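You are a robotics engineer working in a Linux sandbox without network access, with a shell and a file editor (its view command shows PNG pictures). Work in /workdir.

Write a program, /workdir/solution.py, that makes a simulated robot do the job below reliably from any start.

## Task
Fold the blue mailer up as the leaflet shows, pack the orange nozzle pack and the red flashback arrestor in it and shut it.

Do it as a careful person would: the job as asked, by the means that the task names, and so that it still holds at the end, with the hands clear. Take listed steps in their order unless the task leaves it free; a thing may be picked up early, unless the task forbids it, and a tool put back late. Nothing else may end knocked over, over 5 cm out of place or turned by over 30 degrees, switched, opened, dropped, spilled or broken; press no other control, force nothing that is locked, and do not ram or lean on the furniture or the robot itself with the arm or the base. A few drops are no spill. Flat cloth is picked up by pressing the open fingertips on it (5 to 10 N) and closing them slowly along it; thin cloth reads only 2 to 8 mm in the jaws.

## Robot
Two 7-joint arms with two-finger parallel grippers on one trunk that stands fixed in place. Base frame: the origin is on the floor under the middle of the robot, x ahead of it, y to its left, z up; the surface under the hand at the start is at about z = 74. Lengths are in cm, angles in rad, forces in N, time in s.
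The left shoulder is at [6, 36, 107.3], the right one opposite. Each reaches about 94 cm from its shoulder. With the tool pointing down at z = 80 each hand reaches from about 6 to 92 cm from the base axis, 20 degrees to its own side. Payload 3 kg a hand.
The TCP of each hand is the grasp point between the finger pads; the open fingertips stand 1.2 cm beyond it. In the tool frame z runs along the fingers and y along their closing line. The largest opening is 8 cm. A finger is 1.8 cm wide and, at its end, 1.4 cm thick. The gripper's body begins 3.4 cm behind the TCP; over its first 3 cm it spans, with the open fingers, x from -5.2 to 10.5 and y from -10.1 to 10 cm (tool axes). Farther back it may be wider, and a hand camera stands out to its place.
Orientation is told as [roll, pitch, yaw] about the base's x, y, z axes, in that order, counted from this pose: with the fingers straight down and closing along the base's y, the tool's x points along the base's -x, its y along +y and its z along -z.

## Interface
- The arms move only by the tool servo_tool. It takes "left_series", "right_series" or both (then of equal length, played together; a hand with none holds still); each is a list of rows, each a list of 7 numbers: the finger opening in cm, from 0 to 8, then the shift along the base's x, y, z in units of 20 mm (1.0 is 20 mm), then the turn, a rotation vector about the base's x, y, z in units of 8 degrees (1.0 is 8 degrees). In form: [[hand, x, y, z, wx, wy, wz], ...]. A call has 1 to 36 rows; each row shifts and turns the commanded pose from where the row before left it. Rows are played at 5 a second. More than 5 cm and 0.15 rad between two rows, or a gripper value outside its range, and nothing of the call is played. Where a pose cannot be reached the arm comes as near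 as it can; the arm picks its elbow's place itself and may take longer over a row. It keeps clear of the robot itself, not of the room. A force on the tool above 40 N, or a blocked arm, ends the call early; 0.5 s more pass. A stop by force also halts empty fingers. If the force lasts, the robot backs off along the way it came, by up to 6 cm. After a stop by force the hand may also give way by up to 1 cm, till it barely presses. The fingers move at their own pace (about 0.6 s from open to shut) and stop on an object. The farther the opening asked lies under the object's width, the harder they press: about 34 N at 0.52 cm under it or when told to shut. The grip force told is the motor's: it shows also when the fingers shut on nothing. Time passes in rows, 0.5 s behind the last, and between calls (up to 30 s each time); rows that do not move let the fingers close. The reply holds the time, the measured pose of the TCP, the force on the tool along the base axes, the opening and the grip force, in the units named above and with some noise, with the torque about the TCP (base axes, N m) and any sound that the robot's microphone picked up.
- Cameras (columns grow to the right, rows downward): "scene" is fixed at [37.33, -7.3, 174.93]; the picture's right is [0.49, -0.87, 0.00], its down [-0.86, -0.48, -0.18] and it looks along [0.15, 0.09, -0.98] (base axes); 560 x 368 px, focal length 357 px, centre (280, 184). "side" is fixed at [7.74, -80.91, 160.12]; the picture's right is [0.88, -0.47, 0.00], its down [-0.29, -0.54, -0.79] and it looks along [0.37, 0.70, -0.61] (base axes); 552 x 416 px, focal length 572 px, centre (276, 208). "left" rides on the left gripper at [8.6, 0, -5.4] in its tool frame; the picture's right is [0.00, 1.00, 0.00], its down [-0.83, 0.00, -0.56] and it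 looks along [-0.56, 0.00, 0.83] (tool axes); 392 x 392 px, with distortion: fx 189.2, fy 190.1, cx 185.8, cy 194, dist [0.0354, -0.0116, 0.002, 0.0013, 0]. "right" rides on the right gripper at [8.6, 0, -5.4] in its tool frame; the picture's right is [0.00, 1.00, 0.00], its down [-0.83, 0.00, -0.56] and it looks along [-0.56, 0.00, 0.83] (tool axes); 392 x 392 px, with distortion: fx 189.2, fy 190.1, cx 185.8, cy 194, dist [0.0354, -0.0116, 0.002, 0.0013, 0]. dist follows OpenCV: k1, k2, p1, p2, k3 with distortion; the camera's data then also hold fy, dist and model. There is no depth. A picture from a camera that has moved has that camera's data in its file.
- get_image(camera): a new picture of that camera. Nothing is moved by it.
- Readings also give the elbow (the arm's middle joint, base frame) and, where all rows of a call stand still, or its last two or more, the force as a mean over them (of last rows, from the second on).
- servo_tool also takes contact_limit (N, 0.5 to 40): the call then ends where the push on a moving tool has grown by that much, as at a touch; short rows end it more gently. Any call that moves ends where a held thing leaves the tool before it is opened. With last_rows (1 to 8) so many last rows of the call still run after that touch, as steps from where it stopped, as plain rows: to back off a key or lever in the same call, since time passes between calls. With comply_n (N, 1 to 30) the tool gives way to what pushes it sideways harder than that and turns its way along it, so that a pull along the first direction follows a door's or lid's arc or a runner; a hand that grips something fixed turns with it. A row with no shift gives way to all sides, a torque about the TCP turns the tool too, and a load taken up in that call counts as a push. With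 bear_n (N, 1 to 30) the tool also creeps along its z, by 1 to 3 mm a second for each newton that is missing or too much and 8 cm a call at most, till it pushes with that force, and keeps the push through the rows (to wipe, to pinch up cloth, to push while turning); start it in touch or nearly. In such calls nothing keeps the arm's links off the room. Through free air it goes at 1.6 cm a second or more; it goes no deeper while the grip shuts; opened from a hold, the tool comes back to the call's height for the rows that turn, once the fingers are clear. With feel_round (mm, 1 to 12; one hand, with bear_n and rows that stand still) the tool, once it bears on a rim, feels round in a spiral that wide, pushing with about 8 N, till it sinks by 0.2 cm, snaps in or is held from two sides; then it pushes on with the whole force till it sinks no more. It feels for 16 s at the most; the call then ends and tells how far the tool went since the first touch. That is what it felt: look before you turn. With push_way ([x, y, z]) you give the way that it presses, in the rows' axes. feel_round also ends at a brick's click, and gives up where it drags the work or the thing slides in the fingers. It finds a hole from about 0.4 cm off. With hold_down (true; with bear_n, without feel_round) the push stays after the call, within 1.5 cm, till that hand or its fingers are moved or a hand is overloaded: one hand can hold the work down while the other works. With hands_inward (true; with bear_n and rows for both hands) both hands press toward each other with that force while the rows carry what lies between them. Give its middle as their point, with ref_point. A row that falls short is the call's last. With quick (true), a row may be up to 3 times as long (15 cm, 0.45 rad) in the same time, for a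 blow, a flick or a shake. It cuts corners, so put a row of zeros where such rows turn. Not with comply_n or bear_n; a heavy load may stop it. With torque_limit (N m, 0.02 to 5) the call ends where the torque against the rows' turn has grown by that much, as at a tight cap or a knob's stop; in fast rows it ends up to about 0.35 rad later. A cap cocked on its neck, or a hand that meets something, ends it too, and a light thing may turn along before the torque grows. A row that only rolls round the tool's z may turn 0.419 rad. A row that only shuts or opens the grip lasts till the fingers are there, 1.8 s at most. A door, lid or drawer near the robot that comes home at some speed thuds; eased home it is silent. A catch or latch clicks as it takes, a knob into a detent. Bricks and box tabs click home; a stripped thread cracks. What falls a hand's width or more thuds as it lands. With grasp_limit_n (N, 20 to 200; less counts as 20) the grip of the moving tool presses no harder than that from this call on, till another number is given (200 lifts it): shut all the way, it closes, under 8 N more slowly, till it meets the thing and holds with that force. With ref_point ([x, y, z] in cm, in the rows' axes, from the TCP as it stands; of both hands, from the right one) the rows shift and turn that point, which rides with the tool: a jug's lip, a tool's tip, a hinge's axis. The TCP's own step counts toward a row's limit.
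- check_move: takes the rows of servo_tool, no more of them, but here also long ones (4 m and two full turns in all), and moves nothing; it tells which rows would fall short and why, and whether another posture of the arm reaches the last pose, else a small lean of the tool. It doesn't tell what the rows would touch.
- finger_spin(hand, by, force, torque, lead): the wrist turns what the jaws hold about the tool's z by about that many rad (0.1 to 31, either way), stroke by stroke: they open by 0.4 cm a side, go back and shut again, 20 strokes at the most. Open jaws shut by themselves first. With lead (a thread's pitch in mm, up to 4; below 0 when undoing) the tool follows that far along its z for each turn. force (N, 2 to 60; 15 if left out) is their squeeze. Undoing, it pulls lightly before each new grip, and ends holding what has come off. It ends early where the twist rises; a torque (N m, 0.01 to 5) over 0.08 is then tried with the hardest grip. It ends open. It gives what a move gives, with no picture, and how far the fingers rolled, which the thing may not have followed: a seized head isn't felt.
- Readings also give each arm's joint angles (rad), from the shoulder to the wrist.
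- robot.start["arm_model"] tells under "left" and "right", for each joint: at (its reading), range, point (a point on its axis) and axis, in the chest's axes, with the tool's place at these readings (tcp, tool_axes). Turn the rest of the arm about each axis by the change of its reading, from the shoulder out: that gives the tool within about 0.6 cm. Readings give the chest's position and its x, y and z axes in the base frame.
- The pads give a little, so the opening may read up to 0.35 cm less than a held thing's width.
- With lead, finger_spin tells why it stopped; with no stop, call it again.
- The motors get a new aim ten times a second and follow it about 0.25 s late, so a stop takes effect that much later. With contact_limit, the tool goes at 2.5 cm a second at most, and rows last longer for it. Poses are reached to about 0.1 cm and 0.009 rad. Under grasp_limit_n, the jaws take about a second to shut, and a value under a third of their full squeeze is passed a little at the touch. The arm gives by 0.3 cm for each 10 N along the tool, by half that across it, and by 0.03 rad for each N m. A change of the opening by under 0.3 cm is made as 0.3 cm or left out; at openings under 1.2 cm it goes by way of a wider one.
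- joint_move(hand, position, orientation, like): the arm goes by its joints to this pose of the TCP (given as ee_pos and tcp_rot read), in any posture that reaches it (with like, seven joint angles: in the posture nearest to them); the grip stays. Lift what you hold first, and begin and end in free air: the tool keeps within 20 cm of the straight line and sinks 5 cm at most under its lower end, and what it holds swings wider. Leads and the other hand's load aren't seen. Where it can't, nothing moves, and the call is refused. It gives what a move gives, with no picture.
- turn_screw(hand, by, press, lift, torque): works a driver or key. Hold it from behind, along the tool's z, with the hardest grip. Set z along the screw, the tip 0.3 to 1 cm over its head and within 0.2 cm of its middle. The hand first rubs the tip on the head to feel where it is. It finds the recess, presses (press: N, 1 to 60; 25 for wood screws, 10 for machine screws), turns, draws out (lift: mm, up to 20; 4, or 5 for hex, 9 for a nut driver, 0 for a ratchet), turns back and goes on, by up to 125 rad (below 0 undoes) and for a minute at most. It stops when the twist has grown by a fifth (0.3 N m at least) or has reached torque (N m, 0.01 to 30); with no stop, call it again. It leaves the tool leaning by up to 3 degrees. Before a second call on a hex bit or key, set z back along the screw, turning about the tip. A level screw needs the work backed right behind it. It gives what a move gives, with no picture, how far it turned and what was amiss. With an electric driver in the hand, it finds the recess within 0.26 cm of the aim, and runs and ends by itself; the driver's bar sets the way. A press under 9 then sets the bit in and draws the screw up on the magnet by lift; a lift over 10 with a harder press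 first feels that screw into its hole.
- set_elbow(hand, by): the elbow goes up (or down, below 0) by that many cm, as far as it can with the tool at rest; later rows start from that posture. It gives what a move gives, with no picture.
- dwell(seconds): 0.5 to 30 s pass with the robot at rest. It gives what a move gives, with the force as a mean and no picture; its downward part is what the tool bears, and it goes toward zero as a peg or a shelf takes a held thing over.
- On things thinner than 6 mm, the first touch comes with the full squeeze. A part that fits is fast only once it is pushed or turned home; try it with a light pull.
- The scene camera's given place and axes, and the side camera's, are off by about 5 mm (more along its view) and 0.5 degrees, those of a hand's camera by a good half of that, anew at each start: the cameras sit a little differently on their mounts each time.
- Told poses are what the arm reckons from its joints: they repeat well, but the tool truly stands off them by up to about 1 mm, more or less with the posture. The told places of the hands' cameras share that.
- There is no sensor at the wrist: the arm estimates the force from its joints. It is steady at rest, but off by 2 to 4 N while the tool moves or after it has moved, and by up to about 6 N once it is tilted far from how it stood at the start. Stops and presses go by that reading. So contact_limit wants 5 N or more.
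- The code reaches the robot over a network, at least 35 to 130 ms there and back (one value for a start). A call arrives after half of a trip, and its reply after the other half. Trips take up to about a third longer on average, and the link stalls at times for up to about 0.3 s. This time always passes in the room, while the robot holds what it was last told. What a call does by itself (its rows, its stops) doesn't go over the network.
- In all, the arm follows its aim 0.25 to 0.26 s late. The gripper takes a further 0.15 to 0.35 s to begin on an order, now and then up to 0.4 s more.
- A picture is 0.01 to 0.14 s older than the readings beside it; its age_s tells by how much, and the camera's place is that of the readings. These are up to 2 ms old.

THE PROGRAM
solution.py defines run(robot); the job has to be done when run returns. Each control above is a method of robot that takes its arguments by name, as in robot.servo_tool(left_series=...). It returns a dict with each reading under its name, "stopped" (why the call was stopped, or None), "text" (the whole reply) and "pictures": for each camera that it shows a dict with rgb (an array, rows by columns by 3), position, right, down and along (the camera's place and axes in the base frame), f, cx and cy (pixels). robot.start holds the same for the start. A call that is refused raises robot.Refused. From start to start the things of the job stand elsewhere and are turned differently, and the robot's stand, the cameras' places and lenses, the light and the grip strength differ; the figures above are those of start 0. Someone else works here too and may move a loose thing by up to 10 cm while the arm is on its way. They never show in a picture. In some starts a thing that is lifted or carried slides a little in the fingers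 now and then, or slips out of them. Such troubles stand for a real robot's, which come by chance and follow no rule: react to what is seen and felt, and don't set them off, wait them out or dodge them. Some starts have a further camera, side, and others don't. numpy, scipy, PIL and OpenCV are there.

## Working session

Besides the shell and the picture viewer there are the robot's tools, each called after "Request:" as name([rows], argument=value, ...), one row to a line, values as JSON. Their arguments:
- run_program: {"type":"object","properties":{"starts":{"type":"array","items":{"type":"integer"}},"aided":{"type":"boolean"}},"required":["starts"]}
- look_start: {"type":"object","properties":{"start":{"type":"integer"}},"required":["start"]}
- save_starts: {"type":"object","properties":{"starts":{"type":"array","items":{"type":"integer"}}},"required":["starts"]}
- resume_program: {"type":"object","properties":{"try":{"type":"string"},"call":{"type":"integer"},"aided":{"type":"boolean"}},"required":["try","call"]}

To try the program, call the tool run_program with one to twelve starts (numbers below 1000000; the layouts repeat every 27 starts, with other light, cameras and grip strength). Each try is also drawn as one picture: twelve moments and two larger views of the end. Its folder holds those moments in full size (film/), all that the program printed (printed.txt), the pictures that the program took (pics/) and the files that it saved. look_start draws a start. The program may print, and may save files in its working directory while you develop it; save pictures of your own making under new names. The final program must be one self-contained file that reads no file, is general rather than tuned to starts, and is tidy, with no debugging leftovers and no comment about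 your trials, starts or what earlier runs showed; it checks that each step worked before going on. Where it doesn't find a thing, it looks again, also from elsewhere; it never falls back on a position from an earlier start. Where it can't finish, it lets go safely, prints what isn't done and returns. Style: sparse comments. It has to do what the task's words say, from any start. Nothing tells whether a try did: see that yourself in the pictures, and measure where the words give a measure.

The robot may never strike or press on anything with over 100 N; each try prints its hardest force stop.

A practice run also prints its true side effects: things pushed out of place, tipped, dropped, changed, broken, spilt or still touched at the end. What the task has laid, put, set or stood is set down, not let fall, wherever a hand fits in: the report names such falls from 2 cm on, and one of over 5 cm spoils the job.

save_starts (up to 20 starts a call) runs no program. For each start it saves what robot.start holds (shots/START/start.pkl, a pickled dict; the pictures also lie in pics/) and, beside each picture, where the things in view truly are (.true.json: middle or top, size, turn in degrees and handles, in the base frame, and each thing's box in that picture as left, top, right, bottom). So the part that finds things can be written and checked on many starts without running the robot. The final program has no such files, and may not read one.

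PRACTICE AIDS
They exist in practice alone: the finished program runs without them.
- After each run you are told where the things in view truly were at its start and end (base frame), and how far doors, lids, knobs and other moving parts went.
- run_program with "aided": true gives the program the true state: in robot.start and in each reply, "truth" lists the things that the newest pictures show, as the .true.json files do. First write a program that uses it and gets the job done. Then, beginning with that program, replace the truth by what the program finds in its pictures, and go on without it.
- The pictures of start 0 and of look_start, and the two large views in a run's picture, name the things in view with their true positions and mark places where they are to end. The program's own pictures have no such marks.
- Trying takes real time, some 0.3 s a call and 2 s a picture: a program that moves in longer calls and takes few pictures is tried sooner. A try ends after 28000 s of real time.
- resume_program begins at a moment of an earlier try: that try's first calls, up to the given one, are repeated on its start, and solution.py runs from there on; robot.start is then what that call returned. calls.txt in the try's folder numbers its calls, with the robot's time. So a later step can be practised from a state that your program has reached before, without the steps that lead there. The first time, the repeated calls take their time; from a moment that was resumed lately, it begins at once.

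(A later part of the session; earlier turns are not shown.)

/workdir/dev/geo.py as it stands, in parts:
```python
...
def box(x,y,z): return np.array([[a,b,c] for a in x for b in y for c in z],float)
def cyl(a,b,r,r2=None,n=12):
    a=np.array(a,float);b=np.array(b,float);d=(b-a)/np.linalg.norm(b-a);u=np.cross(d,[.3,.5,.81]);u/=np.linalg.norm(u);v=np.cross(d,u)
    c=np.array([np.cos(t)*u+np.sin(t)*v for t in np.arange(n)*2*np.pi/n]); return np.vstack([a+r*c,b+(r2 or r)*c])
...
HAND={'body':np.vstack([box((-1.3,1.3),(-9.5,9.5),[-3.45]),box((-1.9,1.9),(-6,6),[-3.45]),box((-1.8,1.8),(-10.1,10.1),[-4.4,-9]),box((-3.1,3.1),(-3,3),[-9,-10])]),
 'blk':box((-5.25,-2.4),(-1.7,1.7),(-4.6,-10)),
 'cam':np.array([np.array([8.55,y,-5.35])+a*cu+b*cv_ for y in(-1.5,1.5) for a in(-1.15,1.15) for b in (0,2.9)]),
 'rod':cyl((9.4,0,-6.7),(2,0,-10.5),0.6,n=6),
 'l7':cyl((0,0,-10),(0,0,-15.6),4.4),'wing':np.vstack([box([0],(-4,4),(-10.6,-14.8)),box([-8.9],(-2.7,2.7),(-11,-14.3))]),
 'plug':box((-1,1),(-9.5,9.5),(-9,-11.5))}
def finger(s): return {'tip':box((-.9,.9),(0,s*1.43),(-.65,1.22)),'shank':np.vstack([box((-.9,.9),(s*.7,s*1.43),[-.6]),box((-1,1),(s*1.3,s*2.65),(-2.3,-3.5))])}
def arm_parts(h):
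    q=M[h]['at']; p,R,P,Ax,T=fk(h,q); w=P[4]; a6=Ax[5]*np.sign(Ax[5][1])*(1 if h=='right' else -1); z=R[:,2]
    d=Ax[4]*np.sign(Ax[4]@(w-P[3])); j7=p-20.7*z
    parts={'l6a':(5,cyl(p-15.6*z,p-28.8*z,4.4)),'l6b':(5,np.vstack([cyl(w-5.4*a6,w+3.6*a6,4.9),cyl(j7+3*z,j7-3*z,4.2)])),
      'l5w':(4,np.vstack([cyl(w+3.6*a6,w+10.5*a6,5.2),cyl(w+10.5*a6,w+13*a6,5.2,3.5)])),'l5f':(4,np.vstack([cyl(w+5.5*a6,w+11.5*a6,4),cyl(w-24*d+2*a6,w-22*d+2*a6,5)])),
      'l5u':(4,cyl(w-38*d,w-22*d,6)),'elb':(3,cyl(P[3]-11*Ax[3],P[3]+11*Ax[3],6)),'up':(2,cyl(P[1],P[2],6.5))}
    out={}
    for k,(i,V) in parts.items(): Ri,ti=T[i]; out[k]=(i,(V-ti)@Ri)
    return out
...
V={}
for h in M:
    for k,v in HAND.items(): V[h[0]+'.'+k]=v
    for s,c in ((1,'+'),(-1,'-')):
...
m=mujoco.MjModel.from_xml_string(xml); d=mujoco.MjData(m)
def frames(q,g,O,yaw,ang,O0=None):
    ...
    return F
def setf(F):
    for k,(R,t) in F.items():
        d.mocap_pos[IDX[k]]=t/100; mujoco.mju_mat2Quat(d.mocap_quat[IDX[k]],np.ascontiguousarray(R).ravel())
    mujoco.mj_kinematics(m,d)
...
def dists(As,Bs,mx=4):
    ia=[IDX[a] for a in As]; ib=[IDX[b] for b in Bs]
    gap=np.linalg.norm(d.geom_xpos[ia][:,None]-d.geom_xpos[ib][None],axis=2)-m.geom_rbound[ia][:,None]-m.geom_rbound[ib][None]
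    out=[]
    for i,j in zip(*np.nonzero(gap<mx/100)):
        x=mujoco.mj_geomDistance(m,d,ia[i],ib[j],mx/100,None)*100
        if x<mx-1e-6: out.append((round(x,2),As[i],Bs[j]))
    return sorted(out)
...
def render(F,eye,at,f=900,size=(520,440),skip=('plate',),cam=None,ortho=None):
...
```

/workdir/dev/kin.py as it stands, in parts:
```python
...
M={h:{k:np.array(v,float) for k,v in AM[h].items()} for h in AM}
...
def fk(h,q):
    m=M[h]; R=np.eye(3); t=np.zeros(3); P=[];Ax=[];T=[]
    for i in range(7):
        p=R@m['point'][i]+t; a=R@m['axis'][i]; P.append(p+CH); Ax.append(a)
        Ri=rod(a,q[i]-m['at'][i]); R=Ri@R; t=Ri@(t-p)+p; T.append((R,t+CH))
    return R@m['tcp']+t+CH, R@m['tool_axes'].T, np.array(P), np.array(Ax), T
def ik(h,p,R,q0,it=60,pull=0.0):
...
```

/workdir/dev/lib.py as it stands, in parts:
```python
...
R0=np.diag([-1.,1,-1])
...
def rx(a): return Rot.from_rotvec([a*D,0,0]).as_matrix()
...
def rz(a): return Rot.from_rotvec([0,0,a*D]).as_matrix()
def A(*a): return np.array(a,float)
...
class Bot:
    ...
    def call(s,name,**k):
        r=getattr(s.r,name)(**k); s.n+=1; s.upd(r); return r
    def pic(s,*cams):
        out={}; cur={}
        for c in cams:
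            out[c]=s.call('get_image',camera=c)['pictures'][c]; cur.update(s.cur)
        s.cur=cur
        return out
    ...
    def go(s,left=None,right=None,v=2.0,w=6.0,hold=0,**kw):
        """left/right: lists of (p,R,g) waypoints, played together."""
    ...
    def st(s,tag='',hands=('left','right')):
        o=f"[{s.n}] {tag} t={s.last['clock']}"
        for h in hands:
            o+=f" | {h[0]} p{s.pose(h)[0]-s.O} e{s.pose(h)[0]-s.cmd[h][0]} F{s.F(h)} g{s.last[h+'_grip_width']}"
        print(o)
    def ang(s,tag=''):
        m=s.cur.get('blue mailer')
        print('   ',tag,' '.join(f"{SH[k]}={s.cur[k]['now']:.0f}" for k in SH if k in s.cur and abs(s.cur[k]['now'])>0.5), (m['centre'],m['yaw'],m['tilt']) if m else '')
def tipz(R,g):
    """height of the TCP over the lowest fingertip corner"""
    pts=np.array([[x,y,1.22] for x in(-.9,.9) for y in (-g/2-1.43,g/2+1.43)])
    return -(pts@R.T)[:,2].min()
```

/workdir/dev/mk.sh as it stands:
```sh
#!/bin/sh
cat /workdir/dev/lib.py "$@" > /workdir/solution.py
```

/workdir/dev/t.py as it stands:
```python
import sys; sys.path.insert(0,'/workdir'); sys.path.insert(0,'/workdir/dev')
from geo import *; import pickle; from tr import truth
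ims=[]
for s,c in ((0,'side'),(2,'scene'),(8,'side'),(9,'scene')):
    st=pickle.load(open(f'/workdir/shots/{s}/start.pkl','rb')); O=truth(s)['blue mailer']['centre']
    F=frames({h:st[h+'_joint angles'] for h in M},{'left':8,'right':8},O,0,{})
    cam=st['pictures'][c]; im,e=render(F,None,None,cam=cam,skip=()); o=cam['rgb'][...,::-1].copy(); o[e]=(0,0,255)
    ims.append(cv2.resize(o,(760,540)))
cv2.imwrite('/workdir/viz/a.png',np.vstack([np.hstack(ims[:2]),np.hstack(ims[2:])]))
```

View /workdir/runs/013_start7/film.png

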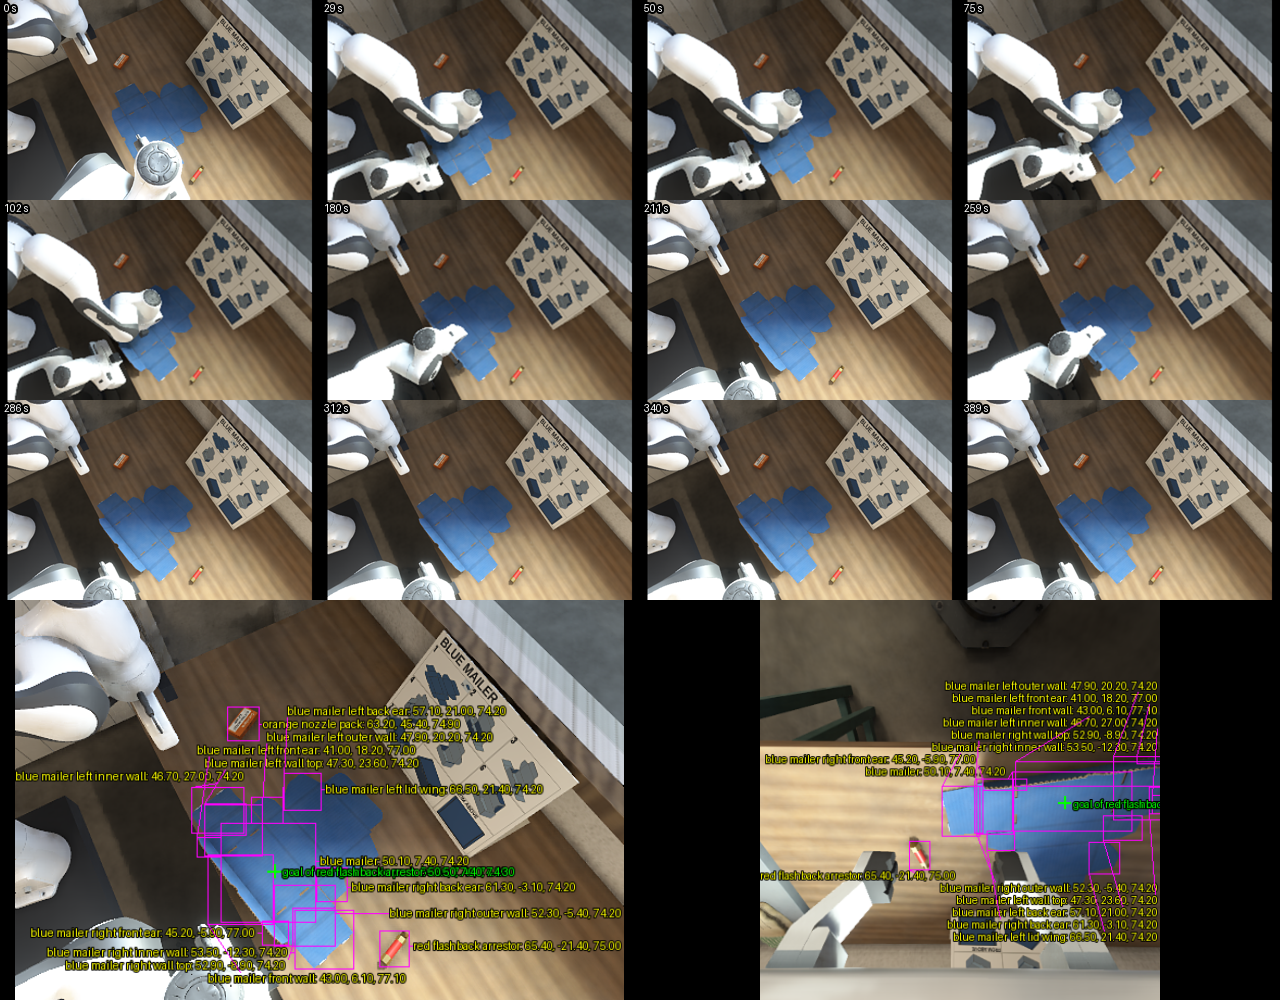

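```bash
cd /workdir; python3 - <<'E'
import re
s=open('dev/geo.py').read()
s=s.replace("""'l7':cyl((0,0,-10),(0,0,-15.6),4.4),'wing':np.vstack([box([0],(-4,4),(-10.6,-14.8)),box([-8.9],(-2.7,2.7),(-11,-14.3))]),
 'plug':box((-1,1),(-9.5,9.5),(-9,-11.5))}""","""'l7':cyl((0,0,-10),(0,0,-15.6),4.4),'wing':np.vstack([box((-4,4),[0],(-10.6,-14.8)),box((-2.7,2.7),[-8.9],(-11,-14.3))]),
 'plug':box((-1,1),(2,9.5),(-9,-11.5))}""")
s=s.replace("for k,v in HAND.items(): V[h[0]+'.'+k]=v","for k,v in HAND.items(): V[h[0]+'.'+k]=v*[1,-1 if h=='left' and k in('wing','plug') else 1,1]")
s=s.replace("cyl(P[3]-11*Ax[3],P[3]+11*Ax[3],6)","cyl(P[3]-9*Ax[3],P[3]+9*Ax[3],5.5)")
open('dev/geo.py','w').write(s)
E
python3 dev/t.py
```

```text
(no output)
```

View /workdir/viz/a.png

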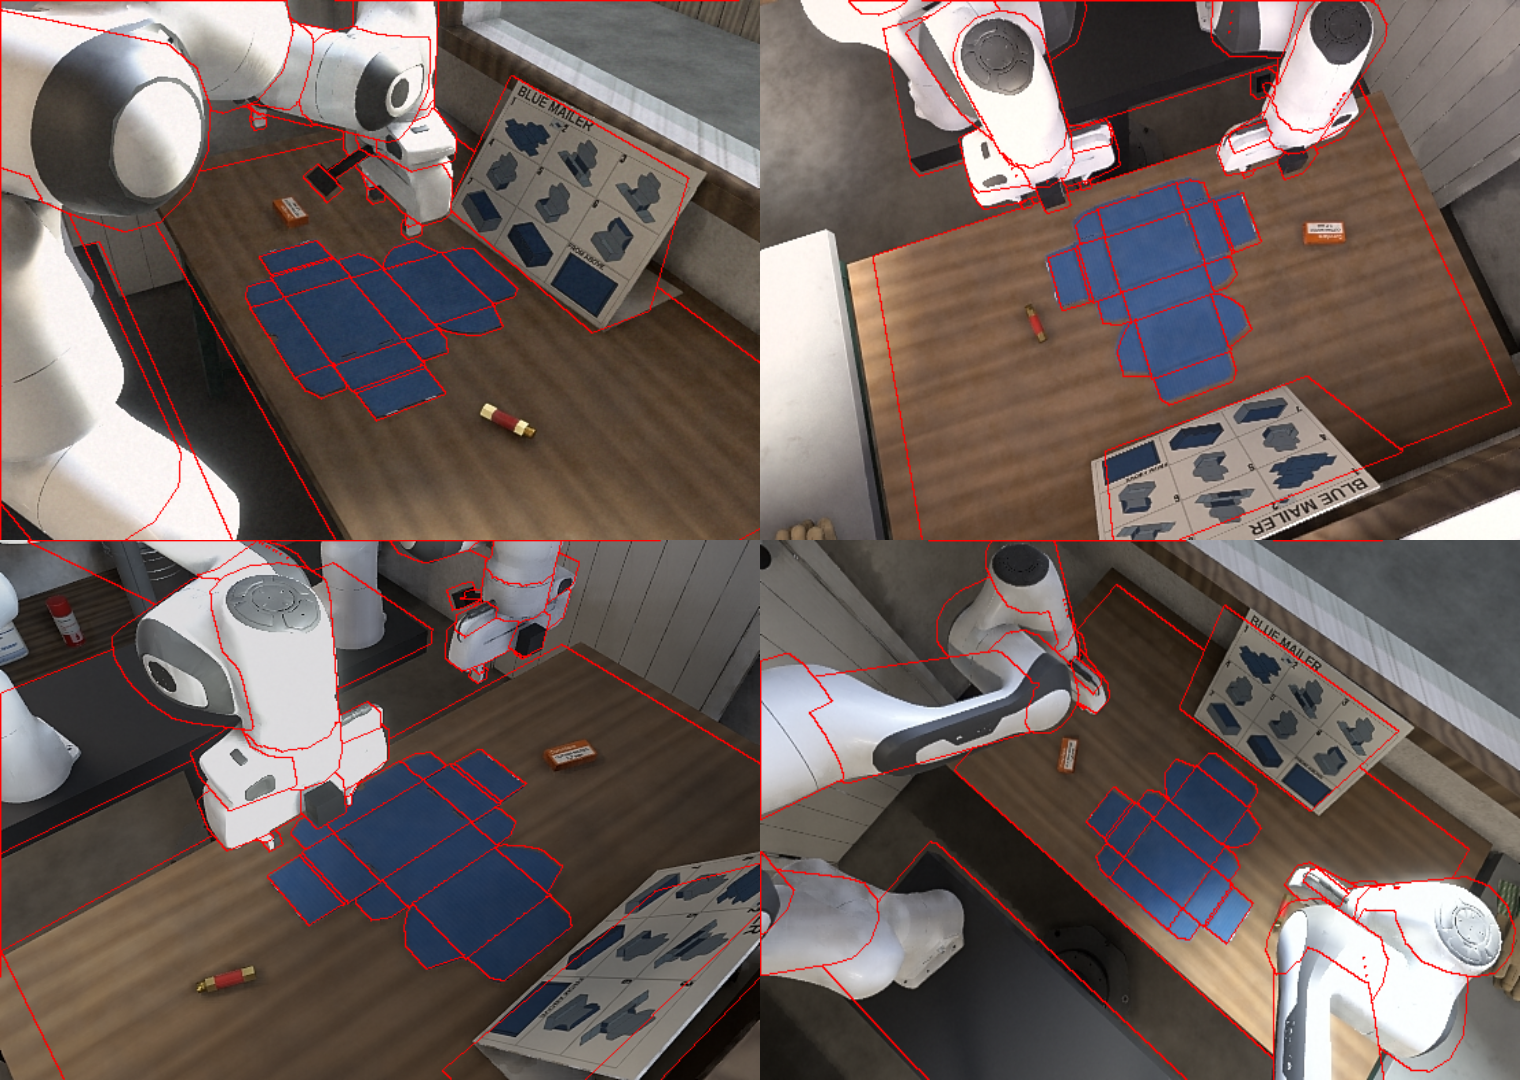

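```bash
cd /workdir; cat > dev/chk.py <<'E'
import sys; sys.path.insert(0,'/workdir/dev'); sys.path.insert(0,'/workdir')
from geo import *
import geo
from lib import R0,rx,ry,rz,A,tipz
QH={'left':np.array([0.061,-0.51,0.042,2.649,0.024,1.002,0.084]),'right':np.array([-0.061,-0.51,-0.042,2.649,-0.024,1.002,-0.084])}
def reach(h,p,R,q0=None,n=10):
    q=QH[h] if q0 is None else q0; p0,Ra=fk(h,q)[:2]; rv=Rot.from_matrix(R@Ra.T).as_rotvec()
    n=max(1,int(max(np.linalg.norm(p-p0)/5,np.linalg.norm(rv)/.2)))
    for i in range(1,n+1): q,e=ik(h,p0+(p-p0)*i/n,Rot.from_rotvec(rv*i/n).as_matrix()@Ra,q,it=6 if i<n else 40)
    return q,e
def margin(h,q): lo,hi=M[h]['range'].T; m=np.minimum(q-lo,hi-q); return round(m.min(),2),int(m.argmin())+1
NF=lambda S:[k for k in S if 'tip' not in k]
def chk(l=None,r=None,ang={},O=(50,5),O0=None,q0=None,tag='',show=None,quiet=False,tips=False):
    O=np.array([O[0],O[1],74.]); q=dict(QH); g={'left':8,'right':8}; s=tag; res={}
    for h,P in (('left',l),('right',r)):
        if P is None: continue
        q[h],e=reach(h,O+P[0],P[1],None if q0 is None else q0[h]); g[h]=P[2]; s+=f' {h[0]}:err{e:.1f} m{margin(h,q[h])}'; res[h]=(e,margin(h,q[h])[0])
    F=frames(q,g,O,0,ang,O0); setf(F)
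    aa=dists(L,Rr,6); env=dists(NF(L+Rr),['table','leaflet'],2.5); cd=dists((L+Rr) if tips else NF(L+Rr),CARD,1.0)
    f=lambda v,n:' '.join(f'{a}|{b}={x}' for x,a,b in v[:n])
    if not quiet: print(s,'AA',f(aa,2),'ENV',f(env,2),'CARD',f(cd,4))
    if show is not None:
        for eye in ((40,-25,40),(-5,0,70)) if show is True or not hasattr(show,'__len__') else show: IMS.append(render(F,O+eye,O+[0,0,4],f=520,size=(400,340))[0])
    return q,res,aa,env,cd
IMS=[]
def save(cols=4):
    while len(IMS)%cols: IMS.append(IMS[0]*0)
    cv2.imwrite('/workdir/viz/a.png',np.vstack([np.hstack(IMS[i:i+cols]) for i in range(0,len(IMS),cols)]))
E
cat > dev/t.py <<'E'
from chk import *
for O in ((47,-2),(47,13),(57,5)):
  for yl,ll,yr,lr in ((90,-40,-90,40),(-90,-25,90,25),(0,-20,0,20),(90,-40,0,20),(-90,-25,0,20),(90,-40,90,25)):
    Rl=rx(ll)@rz(yl)@R0; Rr_=rx(lr)@rz(yr)@R0
    chk((A(4,5,1.8),Rl,0),(A(-3,-6,3.5),Rr_,0),{'F':160},O,tag=str((O,yl,ll,yr,lr)))
E
python3 dev/t.py
```

```text
((47, -2), 90, -40, -90, 40) l:err0.0 m(np.float64(0.89), 4) r:err0.0 m(np.float64(0.63), 4) AA l.cam|r.cam=4.8 ENV l.shank-|table=0.0 l.shank+|table=1.68 CARD l.body|F=0.0
((47, -2), -90, -25, 90, 25) l:err0.0 m(np.float64(0.8), 6) r:err0.0 m(np.float64(0.63), 4) AA l.l5w|r.l5w=-3.12 l.l5f|r.l5w=-2.21 ENV l.shank+|table=1.96 l.shank-|table=1.96 CARD 
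((47, -2), 0, -20, 0, 20) l:err0.0 m(np.float64(0.75), 6) r:err0.0 m(np.float64(0.59), 4) AA l.l5w|r.l5w=-3.8 l.l5w|r.l5f=-3.11 ENV l.body|table=1.8 l.shank+|table=1.88 CARD 
((47, -2), 90, -40, 0, 20) l:err0.0 m(np.float64(0.89), 4) r:err0.0 m(np.float64(0.59), 4) AA l.cam|r.body=3.46 l.rod|r.body=4.68 ENV l.shank-|table=0.0 l.shank+|table=1.68 CARD l.body|F=0.0
((47, -2), -90, -25, 0, 20) l:err0.0 m(np.float64(0.8), 6) r:err0.0 m(np.float64(0.59), 4) AA l.l5w|r.l5w=-2.22 l.l5f|r.l5w=-1.29 ENV l.shank+|table=1.96 l.shank-|table=1.96 CARD 
((47, -2), 90, -40, 90, 25) l:err0.0 m(np.float64(0.89), 4) r:err0.0 m(np.float64(0.63), 4) AA l.l5w|r.l5w=5.02 l.cam|r.blk=5.71 ENV l.shank-|table=0.0 l.shank+|table=1.68 CARD l.body|F=0.0
((47, 13), 90, -40, -90, 40) l:err0.0 m(np.float64(0.71), 4) r:err0.0 m(np.float64(0.8), 6) AA l.cam|r.cam=4.8 ENV l.shank+|table=1.68 l.shank-|table=1.68 CARD l.body|F=0.78
((47, 13), -90, -25, 90, 25) l:err0.0 m(np.float64(0.7), 4) r:err0.0 m(np.float64(0.72), 6) AA l.l5w|r.l5w=4.54 l.l6b|r.l5w=4.83 ENV l.shank+|table=1.96 l.shank-|table=1.96 CARD 
((47, 13), 0, -20, 0, 20) l:err0.0 m(np.float64(0.66), 4) r:err0.0 m(np.float64(0.68), 6) AA l.body|r.body=2.61 l.body|r.blk=3.13 ENV l.body|table=1.79 l.shank+|table=1.87 CARD 
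((47, 13), 90, -40, 0, 20) l:err0.0 m(np.float64(0.71), 4) r:err0.0 m(np.float64(0.68), 6) AA l.cam|r.body=3.46 l.rod|r.body=4.68 ENV l.shank+|table=1.68 l.shank-|table=1.68 CARD l.body|F=0.78
((47, 13), -90, -25, 0, 20) l:err0.0 m(np.float64(0.7), 4) r:err0.0 m(np.float64(0.68), 6) AA l.blk|r.body=3.77 l.body|r.body=3.95 ENV l.shank+|table=1.96 l.shank-|table=1.96 CARD 
((47, 13), 90, -40, 90, 25) l:err0.0 m(np.float64(0.71), 4) r:err0.0 m(np.float64(0.72), 6) AA l.cam|r.blk=5.71 ENV l.shank+|table=1.68 l.shank-|table=1.68 CARD l.body|F=0.78
((57, 5), 90, -40, -90, 40) l:err0.0 m(np.float64(1.0), 2) r:err0.0 m(np.float64(0.96), 6) AA l.cam|r.cam=4.8 ENV l.shank+|table=1.68 l.shank-|table=1.68 CARD l.body|F=0.78
((57, 5), -90, -25, 90, 25) l:err0.0 m(np.float64(0.97), 6) r:err0.0 m(np.float64(0.87), 6) AA l.l5w|r.l5w=0.0 l.l5f|r.l5w=1.57 ENV l.cam|table=0.0 l.shank+|table=1.96 CARD 
((57, 5), 0, -20, 0, 20) l:err0.0 m(np.float64(0.94), 6) r:err0.0 m(np.float64(0.83), 6) AA l.l5w|r.l5w=1.47 l.l5w|r.l5f=1.9 ENV l.body|table=1.79 l.shank+|table=1.88 CARD 
((57, 5), 90, -40, 0, 20) l:err0.0 m(np.float64(1.0), 2) r:err0.0 m(np.float64(0.83), 6) AA l.cam|r.body=3.46 l.rod|r.body=4.68 ENV l.shank+|table=1.68 l.shank-|table=1.68 CARD l.body|F=0.78
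((57, 5), -90, -25, 0, 20) l:err0.0 m(np.float64(0.97), 6) r:err0.0 m(np.float64(0.83), 6) AA l.l5w|r.plug=0.0 l.l5w|r.l5w=3.42 ENV l.cam|table=0.0 l.shank+|table=1.96 CARD 
((57, 5), 90, -40, 90, 25) l:err0.0 m(np.float64(1.0), 2) r:err0.0 m(np.float64(0.87), 6) AA l.cam|r.blk=5.71 ENV l.shank+|table=1.68 l.shank-|table=1.68 CARD l.body|F=0.78
```

```bash
cd /workdir; python3 - <<'E'
s=open('dev/geo.py').read()
s=s.replace("def setf(F):\n","CUR={}\nfrom scipy.optimize import nnls\ndef exact(a,b):\n    P=V[a]@CUR[a][0].T+CUR[a][1]; Q=V[b]@CUR[b][0].T+CUR[b][1]; c=P.mean(0); n=len(P); W=np.zeros((5,n+len(Q))); W[:3,:n]=(P-c).T; W[:3,n:]=-(Q-c).T; W[3,:n]=W[4,n:]=1e3\n    return nnls(W,np.array([0,0,0,1e3,1e3]),maxiter=2000)[1]\ndef setf(F):\n    CUR.update(F)\n")
s=s.replace("        if x<mx-1e-6: out.append((round(x,2)","        if abs(x)<1e-3: x=exact(As[i],Bs[j])\n        if x<mx-1e-6: out.append((round(x,2)")
open('dev/geo.py','w').write(s)
s=open('dev/chk.py').read()
s=s.replace("return round(m.min(),2),","return round(float(m.min()),2),")
open('dev/chk.py','w').write(s)
E
cat > dev/t.py <<'E'
from chk import *
O=(50,7)
Rl=rx(-22)@R0
for a in (70,100,130,160,175):
    n=A(-np.sin(a*D),0,-np.cos(a*D)); c=A(-6.15-5.2*np.cos(a*D),-6,.15+5.2*np.sin(a*D))+.15*n
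    Rr_=rx(30)@rz(-90)@R0
    chk((A(4,6,2),Rl,0),(c+A(-1.43,0,1.5),Rr_,0),{'F':a},O,tag=str(a),show=True)
save()
E
python3 dev/t.py
```

```text
70 l:err0.0 m(0.78, 4) r:err0.0 m(0.67, 4) AA l.l5w|r.l5w=3.7 l.l5f|r.l5w=3.93 ENV l.body|table=1.64 l.shank+|table=2.02 CARD r.shank+|F=0.43
100 l:err0.0 m(0.78, 4) r:err0.0 m(0.71, 4) AA l.l5f|r.l5w=3.19 l.l5w|r.l5w=3.21 ENV l.body|table=1.64 l.shank+|table=2.02 CARD l.cam|F=-0.33 l.cam|lFe=0.18 r.shank+|F=0.52
130 l:err0.0 m(0.78, 4) r:err0.0 m(0.75, 6) AA l.l5w|r.l5w=1.66 l.l5f|r.l5w=1.89 ENV l.body|table=1.64 l.shank+|table=2.02 CARD 
160 l:err0.0 m(0.78, 4) r:err0.0 m(0.73, 6) AA l.l5w|r.l5w=-0.0 l.l5f|r.l5w=0.49 ENV l.body|table=1.64 l.shank+|table=2.02 CARD 
175 l:err0.0 m(0.78, 4) r:err0.0 m(0.72, 6) AA l.l5w|r.l5w=-0.53 l.l5f|r.l5w=0.03 ENV l.body|table=1.64 l.shank+|table=2.02 CARD 
```

View /workdir/viz/a.png

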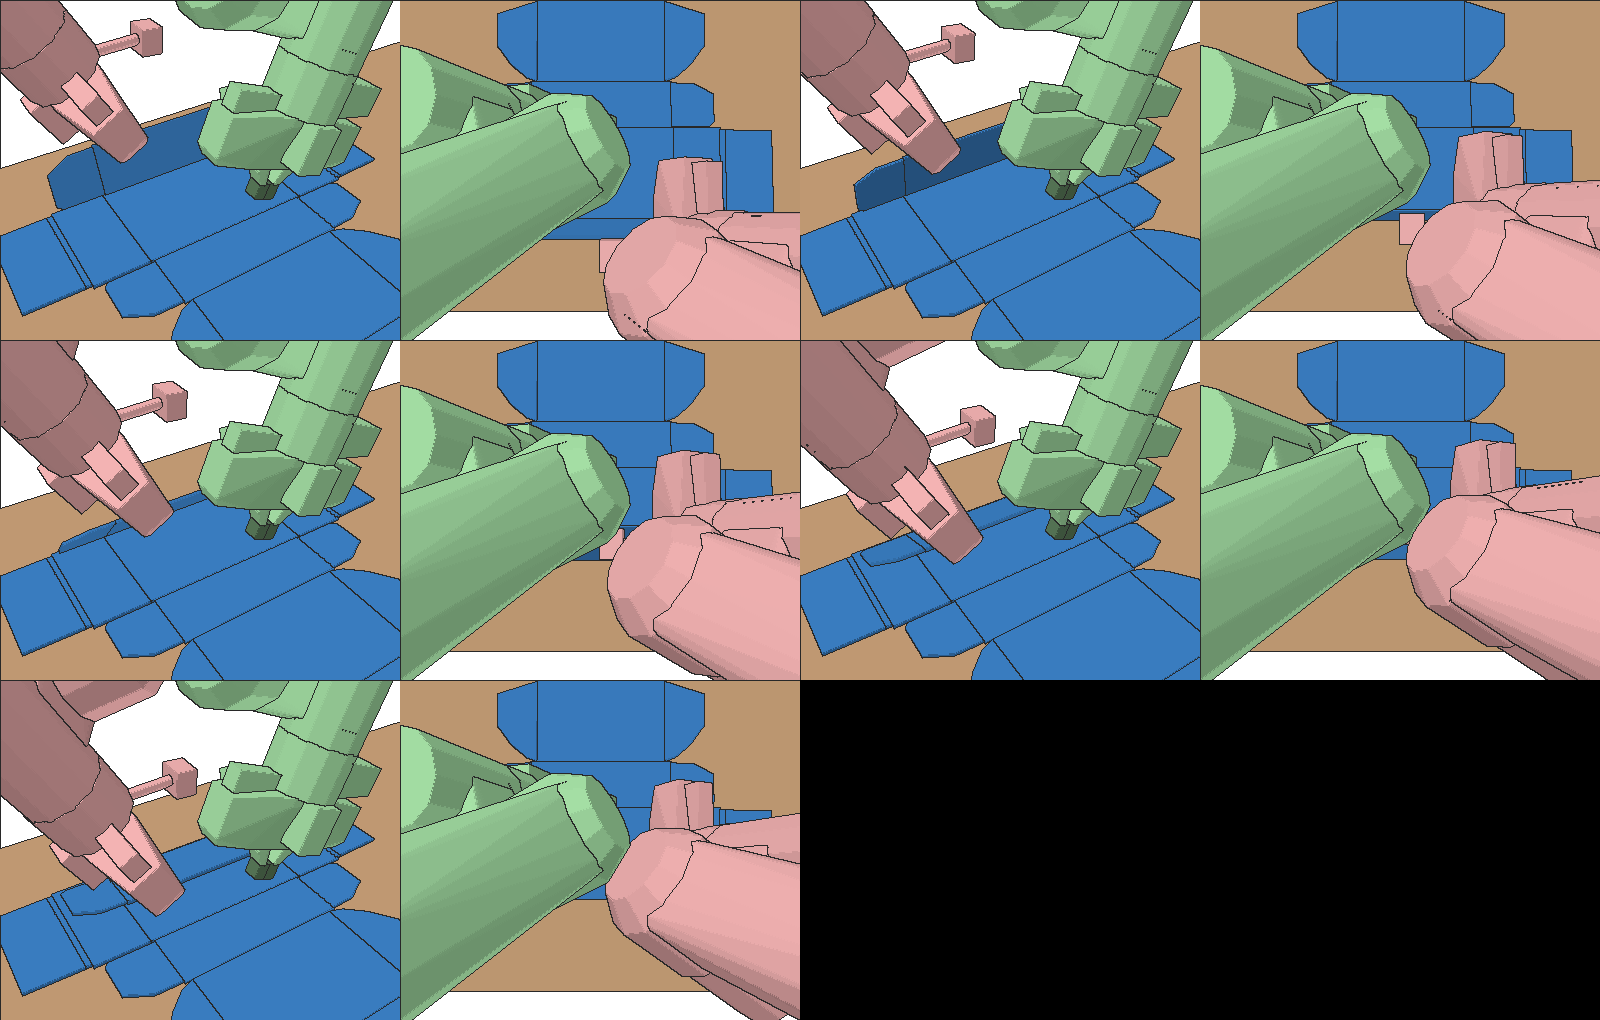

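```bash
cd /workdir; cat > dev/t.py <<'E'
from chk import *
O=(50,7)
Rl=rx(-42)@rz(90)@R0
for a in (70,100,130,160,175):
    n=A(-np.sin(a*D),0,-np.cos(a*D)); c=A(-6.15-5.2*np.cos(a*D),-4,.15+5.2*np.sin(a*D))+.15*n
    Rr_=rx(38)@rz(-90)@R0
    chk((A(11,4,2),Rl,8),(c+A(-1.43,0,1.5),Rr_,0),{'F':a},O,tag=str(a))
E
python3 dev/t.py
cat > dev/e7.py <<'E'
def tips(R,g): return np.array([[x,s*(g/2+y),1.22] for x in(-.9,.9) for s in(-1,1) for y in (0,1.43)])@R.T
def run(robot):
    b=Bot(robot); b.O=A(0,0,74)
    def frame():
        b.pic('scene'); m=b.tr['blue mailer']; c=m['centre']; b.O=A(c[0],c[1],74.0); b.ang(); return b.O,rz(m['yaw']+90)
    O,Q=frame()
    Rl=Q@rx(-42)@rz(90)@R0; Rr=Q@rx(38)@rz(-90)@R0
    hp=O+Q@A(11,4,0.3+tipz(Rl,8))
    def at(a,r=5.2):
        n=Q@A(-np.sin(a*D),0,-np.cos(a*D)); c=O+Q@A(-6.15-r*np.cos(a*D),-4,.15+r*np.sin(a*D))+.15*n
        T=tips(Rr,0); k=T[np.argmin(T@(Q@A(-1,0,1)))]
        return (c-k,Rr,0)
    b.go(left=[(hp+A(0,8,14),Rl,8),(hp+A(0,0,.6),)],right=[(at(40)[0]+A(-2,-8,10),Rr,0),(at(40)[0]+A(-1,0,0),)],v=3,hold=1)
    b.go(left=(hp-A(0,0,.6),),v=.3,hold=2); b.st('hold')
    for amax,hold in ((130,0),(140,0),(150,0),(160,0),(170,0),(178,0),(178,10)):
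        b.go(right=[at(a) for a in range(50,amax,8)]+[at(amax)],v=1,hold=2); b.st(f'a{amax}'); b.ang()
        if hold: b.call('dwell',seconds=hold)
        b.go(right=[at(a) for a in range(amax,45,-8)],v=1,hold=2); b.ang('REST')
    b.go(left=(hp+A(0,10,16),),right=(at(40)[0]+A(-2,-10,12),),v=3); frame(); b.pic('side')
E
dev/mk.sh dev/e7.py; tail -1 runs/013_start7/calls.txt
```

```text
70 l:err0.0 m(1.01, 2) r:err0.0 m(0.73, 4) AA  ENV l.shank+|table=1.84 l.shank-|table=1.84 CARD r.shank+|F=0.28 r.blk|rFe=0.99
100 l:err0.0 m(1.01, 2) r:err0.0 m(0.77, 4) AA  ENV l.shank+|table=1.84 l.shank-|table=1.84 CARD r.shank+|F=0.39
130 l:err0.0 m(1.01, 2) r:err0.0 m(0.83, 4) AA  ENV l.shank+|table=1.84 l.shank-|table=1.84 CARD r.shank+|F=0.91
160 l:err0.0 m(1.01, 2) r:err0.0 m(0.83, 6) AA  ENV l.shank+|table=1.84 l.shank-|table=1.84 CARD 
175 l:err0.0 m(1.01, 2) r:err0.0 m(0.82, 6) AA  ENV l.shank+|table=1.84 l.shank-|table=1.84 CARD 
118 389.0 s get_image
```

Request:
resume_program(try="013_start7", call=118, aided=true)

```text
start 7: the program ran to its end; ended at 465 s after 21 calls; force stops 1, the hardest at 42 N; side effects: none; picture: runs/014_start7/film.png
truly, at the start (base frame, cm): blue mailer middle [57.5, 8.0, 74.1], turned -90.0 degrees; orange nozzle pack middle [63.2, 45.4, 74.9], turned -151.0 degrees; blue mailer inside top [57.9, 8.0, 74.3], turned -90.0 degrees; red flashback arrestor middle [65.4, -21.4, 75.0], turned 17.0 degrees; blue mailer right inner wall middle [57.5, -11.9, 74.1], turned to 0.0 degrees (shut 90.0, open 0.0); blue mailer right wall top middle [57.5, -8.5, 74.1], turned to 0.0 degrees (shut 90.0, open 0.0); blue mailer right front ear middle [48.3, -4.2, 74.1], turned to -0.0 degrees (shut 90.0, open 0.0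); blue mailer right outer wall middle [57.5, -5.0, 74.1], turned to 0.0 degrees (shut 90.0, open 0.0); blue mailer left inner wall middle [57.5, 27.9, 74.1], turned to 0.0 degrees (shut 90.0, open 0.0); blue mailer left wall top middle [57.5, 24.5, 74.1], turned to 0.0 degrees (shut 90.0, open 0.0); blue mailer left front ear middle [48.3, 20.3, 74.1], turned to -0.0 degrees (shut 90.0, open 0.0); blue mailer left outer wall middle [57.5, 21.0, 74.1], turned to 0.0 degrees (shut 90.0, open 0.0); blue mailer right back ear middle [66.7, -4.2, 74.1], turned to 0.0 degrees (shut 90.0, open 0.0); blue mailer front wall middle [48.2, 8.0, 74.1], turned to 0.0 degrees (shut 90.0, open 0.0); blue mailer left back ear middle [66.7, 20.3, 74.1], turned to 0.0 degrees (shut 90.0, open 0.0); blue mailer back wall middle [66.8, 8.0, 74.1], turned to -0.0 degrees (shut 90.0, open 0.0)
truly, at the end (base frame, cm): blue mailer middle [51.3, 7.3, 74.1], turned -79.0 degrees; orange nozzle pack middle [63.2, 45.4, 74.9], turned -151.0 degrees; blue mailer inside top [51.7, 7.3, 74.3], turned -79.0 degrees; red flashback arrestor middle [65.4, -21.4, 75.0], turned 17.0 degrees; blue mailer right front ear middle [46.4, -5.8, 77.2], turned to -26.4 degrees (shut 90.0, open 0.0); blue mailer left back ear middle [58.1, 21.0, 74.2], turned to 0.3 degrees (shut 90.0, open 0.0); blue mailer left lid wing middle [67.5, 21.5, 74.2], turned to 0.3 degrees (shut 90.0, open 0.0); blue mailer front wall middle [45.4, 6.2, 77.3], turned to 92.3 degrees (shut 90.0, open 0.0); blue mailer left outer wall middle [48.9, 20.0, 74.2], turned to 0.1 degrees (shut 90.0, open 0.0); blue mailer left wall top middle [48.3, 23.5, 74.2], turned to -0.0 degrees (shut 90.0, open 0.0); blue mailer left inner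 wall middle [47.7, 26.8, 74.2], turned to -0.0 degrees (shut 90.0, open 0.0); blue mailer back wall middle [60.5, 9.0, 74.1], turned to 0.0 degrees (shut 90.0, open 0.0); blue mailer right outer wall middle [53.7, -5.5, 74.2], turned to 0.3 degrees (shut 90.0, open 0.0); blue mailer right wall top middle [54.3, -9.0, 74.2], turned to -0.1 degrees (shut 90.0, open 0.0); blue mailer lid middle [69.4, 10.6, 74.2], turned to 0.0 degrees (shut 90.0, open 0.0); blue mailer right inner wall middle [54.9, -12.3, 74.2], turned to -0.1 degrees (shut 90.0, open 0.0)
truly, parts that move: blue mailer right inner wall turns from 90 (shut) to 0 (open) degrees: 0 at the start, -0.1 to 0 on the way, -0.1 at the end; blue mailer right wall top turns from 90 (shut) to 0 (open) degrees: 0 at the start, -0.1 to 0 on the way, -0.1 at the end; blue mailer right front ear turns from 90 (shut) to 0 (open) degrees: -0 at the start, -50.6 to -0 on the way, -26.4 at the end; blue mailer right outer wall turns from 90 (shut) to 0 (open) degrees: 0 at the start, 0 to 0.5 on the way, 0.3 at the end; blue mailer left inner wall turns from 90 (shut) to 0 (open) degrees: 0 at the start, 0 to 0 on the way, -0 at the end; blue mailer left wall top turns from 90 (shut) to 0 (open) degrees: 0 at the start, 0 to 0 on the way, -0 at the end; blue mailer left front ear turns from 90 (shut) to 0 (open) degrees: -0 at the start, -59.4 to -0 on the way, -32.2 at the end; blue mailer left outer wall turns from 90 (shut) to 0 (open) degrees: 0 at the start, 0 to 0.2 on the way, 0.1 at the end
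     F=70 ([50.1, 7.4, 74.2], -80.0, 0)
[3] hold t=396.4 | l p[10.23  5.77  1.7 ] e[ 0.09 -0.08  0.49] F[-1.39  2.84 12.74] g7.99 | r p[-11.75  -6.02   4.9 ] e[ 0.03 -0.01  0.01] F[ 1.14  0.67 -0.38] g0.0
[4] a130 t=399.8 | l p[10.25  5.78  1.7 ] e[ 0.11 -0.07  0.49] F[-0.71  2.73 12.62] g7.99 | r p[-3.62 -4.75  5.82] e[-0.04 -0.01  0.07] F[-2.32 -0.72  0.94] g0.0
     F=128 ([50.2, 7.4, 74.2], -80.0, 0)
    REST F=72 ([50.2, 7.4, 74.2], -80.0, 0)
[6] a140 t=406.5 | l p[10.28  5.78  1.7 ] e[ 0.14 -0.07  0.49] F[ 0.13  2.67 12.36] g7.99 | r p[-3.01 -4.64  5.25] e[-0.07 -0.02  0.13] F[-2.51  0.04  5.15] g0.0
     F=136 lFe=-4 rFe=-4 ([50.2, 7.3, 74.1], -80.0, 0)
    REST F=76 rFe=-1 ([50.2, 7.3, 74.2], -80.0, 0)
[8] a150 t=413.7 | l p[10.3   5.81  1.69] e[ 0.16 -0.04  0.48] F[ 1.87  2.42 11.61] g7.99 | r p[-2.45 -4.55  4.65] e[-0.05 -0.02  0.25] F[-7.37 -2.13 10.41] g0.0
     F=143 lFe=-18 rFe=-18 ([50.3, 7.3, 74.1], -80.0, 0)
    REST F=80 rFe=-5 ([50.3, 7.3, 74.2], -80.0, 0)
[10] a160 t=421.4 | l p[10.32  5.82  1.69] e[ 0.18 -0.03  0.48] F[ 2.57  2.67 11.37] g7.99 | r p[-2.1  -4.5   4.11] e[-0.1  -0.04  0.53] F[-10.78  -4.16  16.9 ] g0.0
     F=149 lFe=-34 rFe=-34 ([50.3, 7.3, 74.1], -80.0, 0)
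    REST F=84 lFe=-16 rFe=-16 ([50.3, 7.3, 74.2], -80.0, 0)
[12] a170 t=429.6 | l p[10.32  5.82  1.7 ] e[ 0.18 -0.03  0.49] F[ 3.34  2.45 11.02] g7.99 | r p[-1.82 -4.42  3.51] e[-0.07 -0.01  0.79] F[-10.73  -2.69  25.08] g0.0
     F=155 lFe=-57 rFe=-50 ([50.3, 7.3, 74.1], -80.0, 0)
    REST F=88 lFe=-26 rFe=-22 ([50.3, 7.3, 74.2], -80.0, 0)
  STOP stopped in row 18 (right hand): the force on the tool passed its limit at 42 N (the readin
[14] a178 t=438.6 | l p[10.39  5.86  1.71] e[0.25 0.01 0.5 ] F[0.9 1.4 6. ] g7.97 | r p[-1.74 -4.41  4.02] e[0. 0. 0.] F[1.  1.7 8.2] g0.0
     F=151 lFe=-49 rFe=-46 ([51.1, 7.4, 74.1], -80.0, 0)
    REST F=89 lFe=-27 rFe=-23 ([51.1, 7.4, 74.2], -80.0, 0)
[16] a178 t=447.7 | l p[10.34  5.86  1.71] e[0.2  0.01 0.5 ] F[1.95 1.45 4.82] g7.97 | r p[-1.9  -4.15  3.16] e[-0.25  0.25  1.16] F[-12.64   0.51  33.06] g0.0
     F=155 lFe=-58 rFe=-49 ([51.1, 7.4, 74.1], -80.0, 0)
    REST F=92 lFe=-32 rFe=-26 ([51.3, 7.2, 74.1], -79.0, 0)
     F=92 rFe=-26 ([51.3, 7.3, 74.1], -79.0, 0)
```

```bash
cd /workdir; cat >> dev/lib.py <<'E'
def tips(R,g): return np.array([[x,s*(g/2+y),1.22] for x in(-.9,.9) for s in(-1,1) for y in (0,1.43)])@R.T
def corner(R,g,d):
    T=tips(R,g); v=T@d; return T[v>v.max()-0.02].mean(0)
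def frame(b,pic=True):
    if pic: b.pic('scene')
    m=b.tr['blue mailer']; c=m['centre']; b.O=A(c[0],c[1],74.0); b.ang(); return b.O,rz(m['yaw']+90)
E
cat > dev/e8.py <<'E'
def reverse(b):
    O,Q=frame(b)
    Rl=Q@rx(-42)@rz(90)@R0; Rr=Q@rx(38)@rz(-90)@R0
    hp=O+Q@A(11,4,0.3+tipz(Rl,8))
    def at(a,s,r=5.2):
        n=s*Q@A(-np.sin(a*D),0,-np.cos(a*D)); c=O+Q@A(-6.15-r*np.cos(a*D),-4,.15+r*np.sin(a*D))+.15*n
        return (c-corner(Rr,0,Q@A(s,0,-1)),Rr,0)
    b.go(left=[(hp+A(0,8,14),Rl,8),(hp+A(0,0,.6),)],right=[(at(110,-1)[0]+A(0,-2,8),Rr,0),at(110,-1)],v=3,hold=1)
    b.go(left=(hp-A(0,0,.8),),v=.3,hold=2); b.st('hold')
    for amin in (60,45,30,15,2):
        b.go(right=[at(a,-1) for a in range(100,amin,-8)]+[at(amin,-1)],v=1,hold=2); b.st(f'a{amin}',['right']); b.ang()
        b.go(right=[at(a,-1) for a in range(amin,108,8)],v=1,hold=2); b.ang('REST')
    b.go(right=[(b.cmd['right'][0]+A(0,0,5),),(at(40,1)[0]+A(-2,0,7),),(at(40,1)[0]+A(-2,0,0),)])
    for amax in (90,120,135):
        b.go(right=[at(a,1) for a in range(40,amax,8)]+[at(amax,1)],v=1,hold=2); b.st(f'a{amax}',['right']); b.ang()
        b.go(right=[at(a,1) for a in range(amax,35,-8)],v=1,hold=2); b.ang('REST')
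def squeeze(b):
    b.go(left=(A(45,35,104),R0,0),right=(A(45,-25,104),R0,0),v=4)
    O,Q=frame(b)
    def P(y,z): return {h:(O+Q@A(0,s*(y+1.43),z+1.23),Q@R0,0) for h,s in (('left',1),('right',-1))}
    b.go(**P(23.8,4),v=3); b.go(**P(23.8,0),v=1,hold=1)
    b.go(**P(23,0),v=.2,hold=2); b.st('23')
    b.go(**P(22.75,0),v=.2,hold=2); b.st('22.75'); b.ang()
    for z,y in ((.5,22.7),(1,22.6),(2,22.3),(3,21.9),(4.5,21),(6,19.7),(7.5,18),(8.5,16),(9,14)):
        b.go(**P(y,z),v=.5,hold=1); b.st(f'{y} {z}'); b.ang()
    b.pic('side')
def run(robot):
    b=Bot(robot); b.O=A(0,0,74)
    (reverse if robot.start['clock']>1 else squeeze)(b)
E
dev/mk.sh dev/e8.py; tail -1 runs/014_start7/calls.txt
```

```text
139 464.8 s get_image
```

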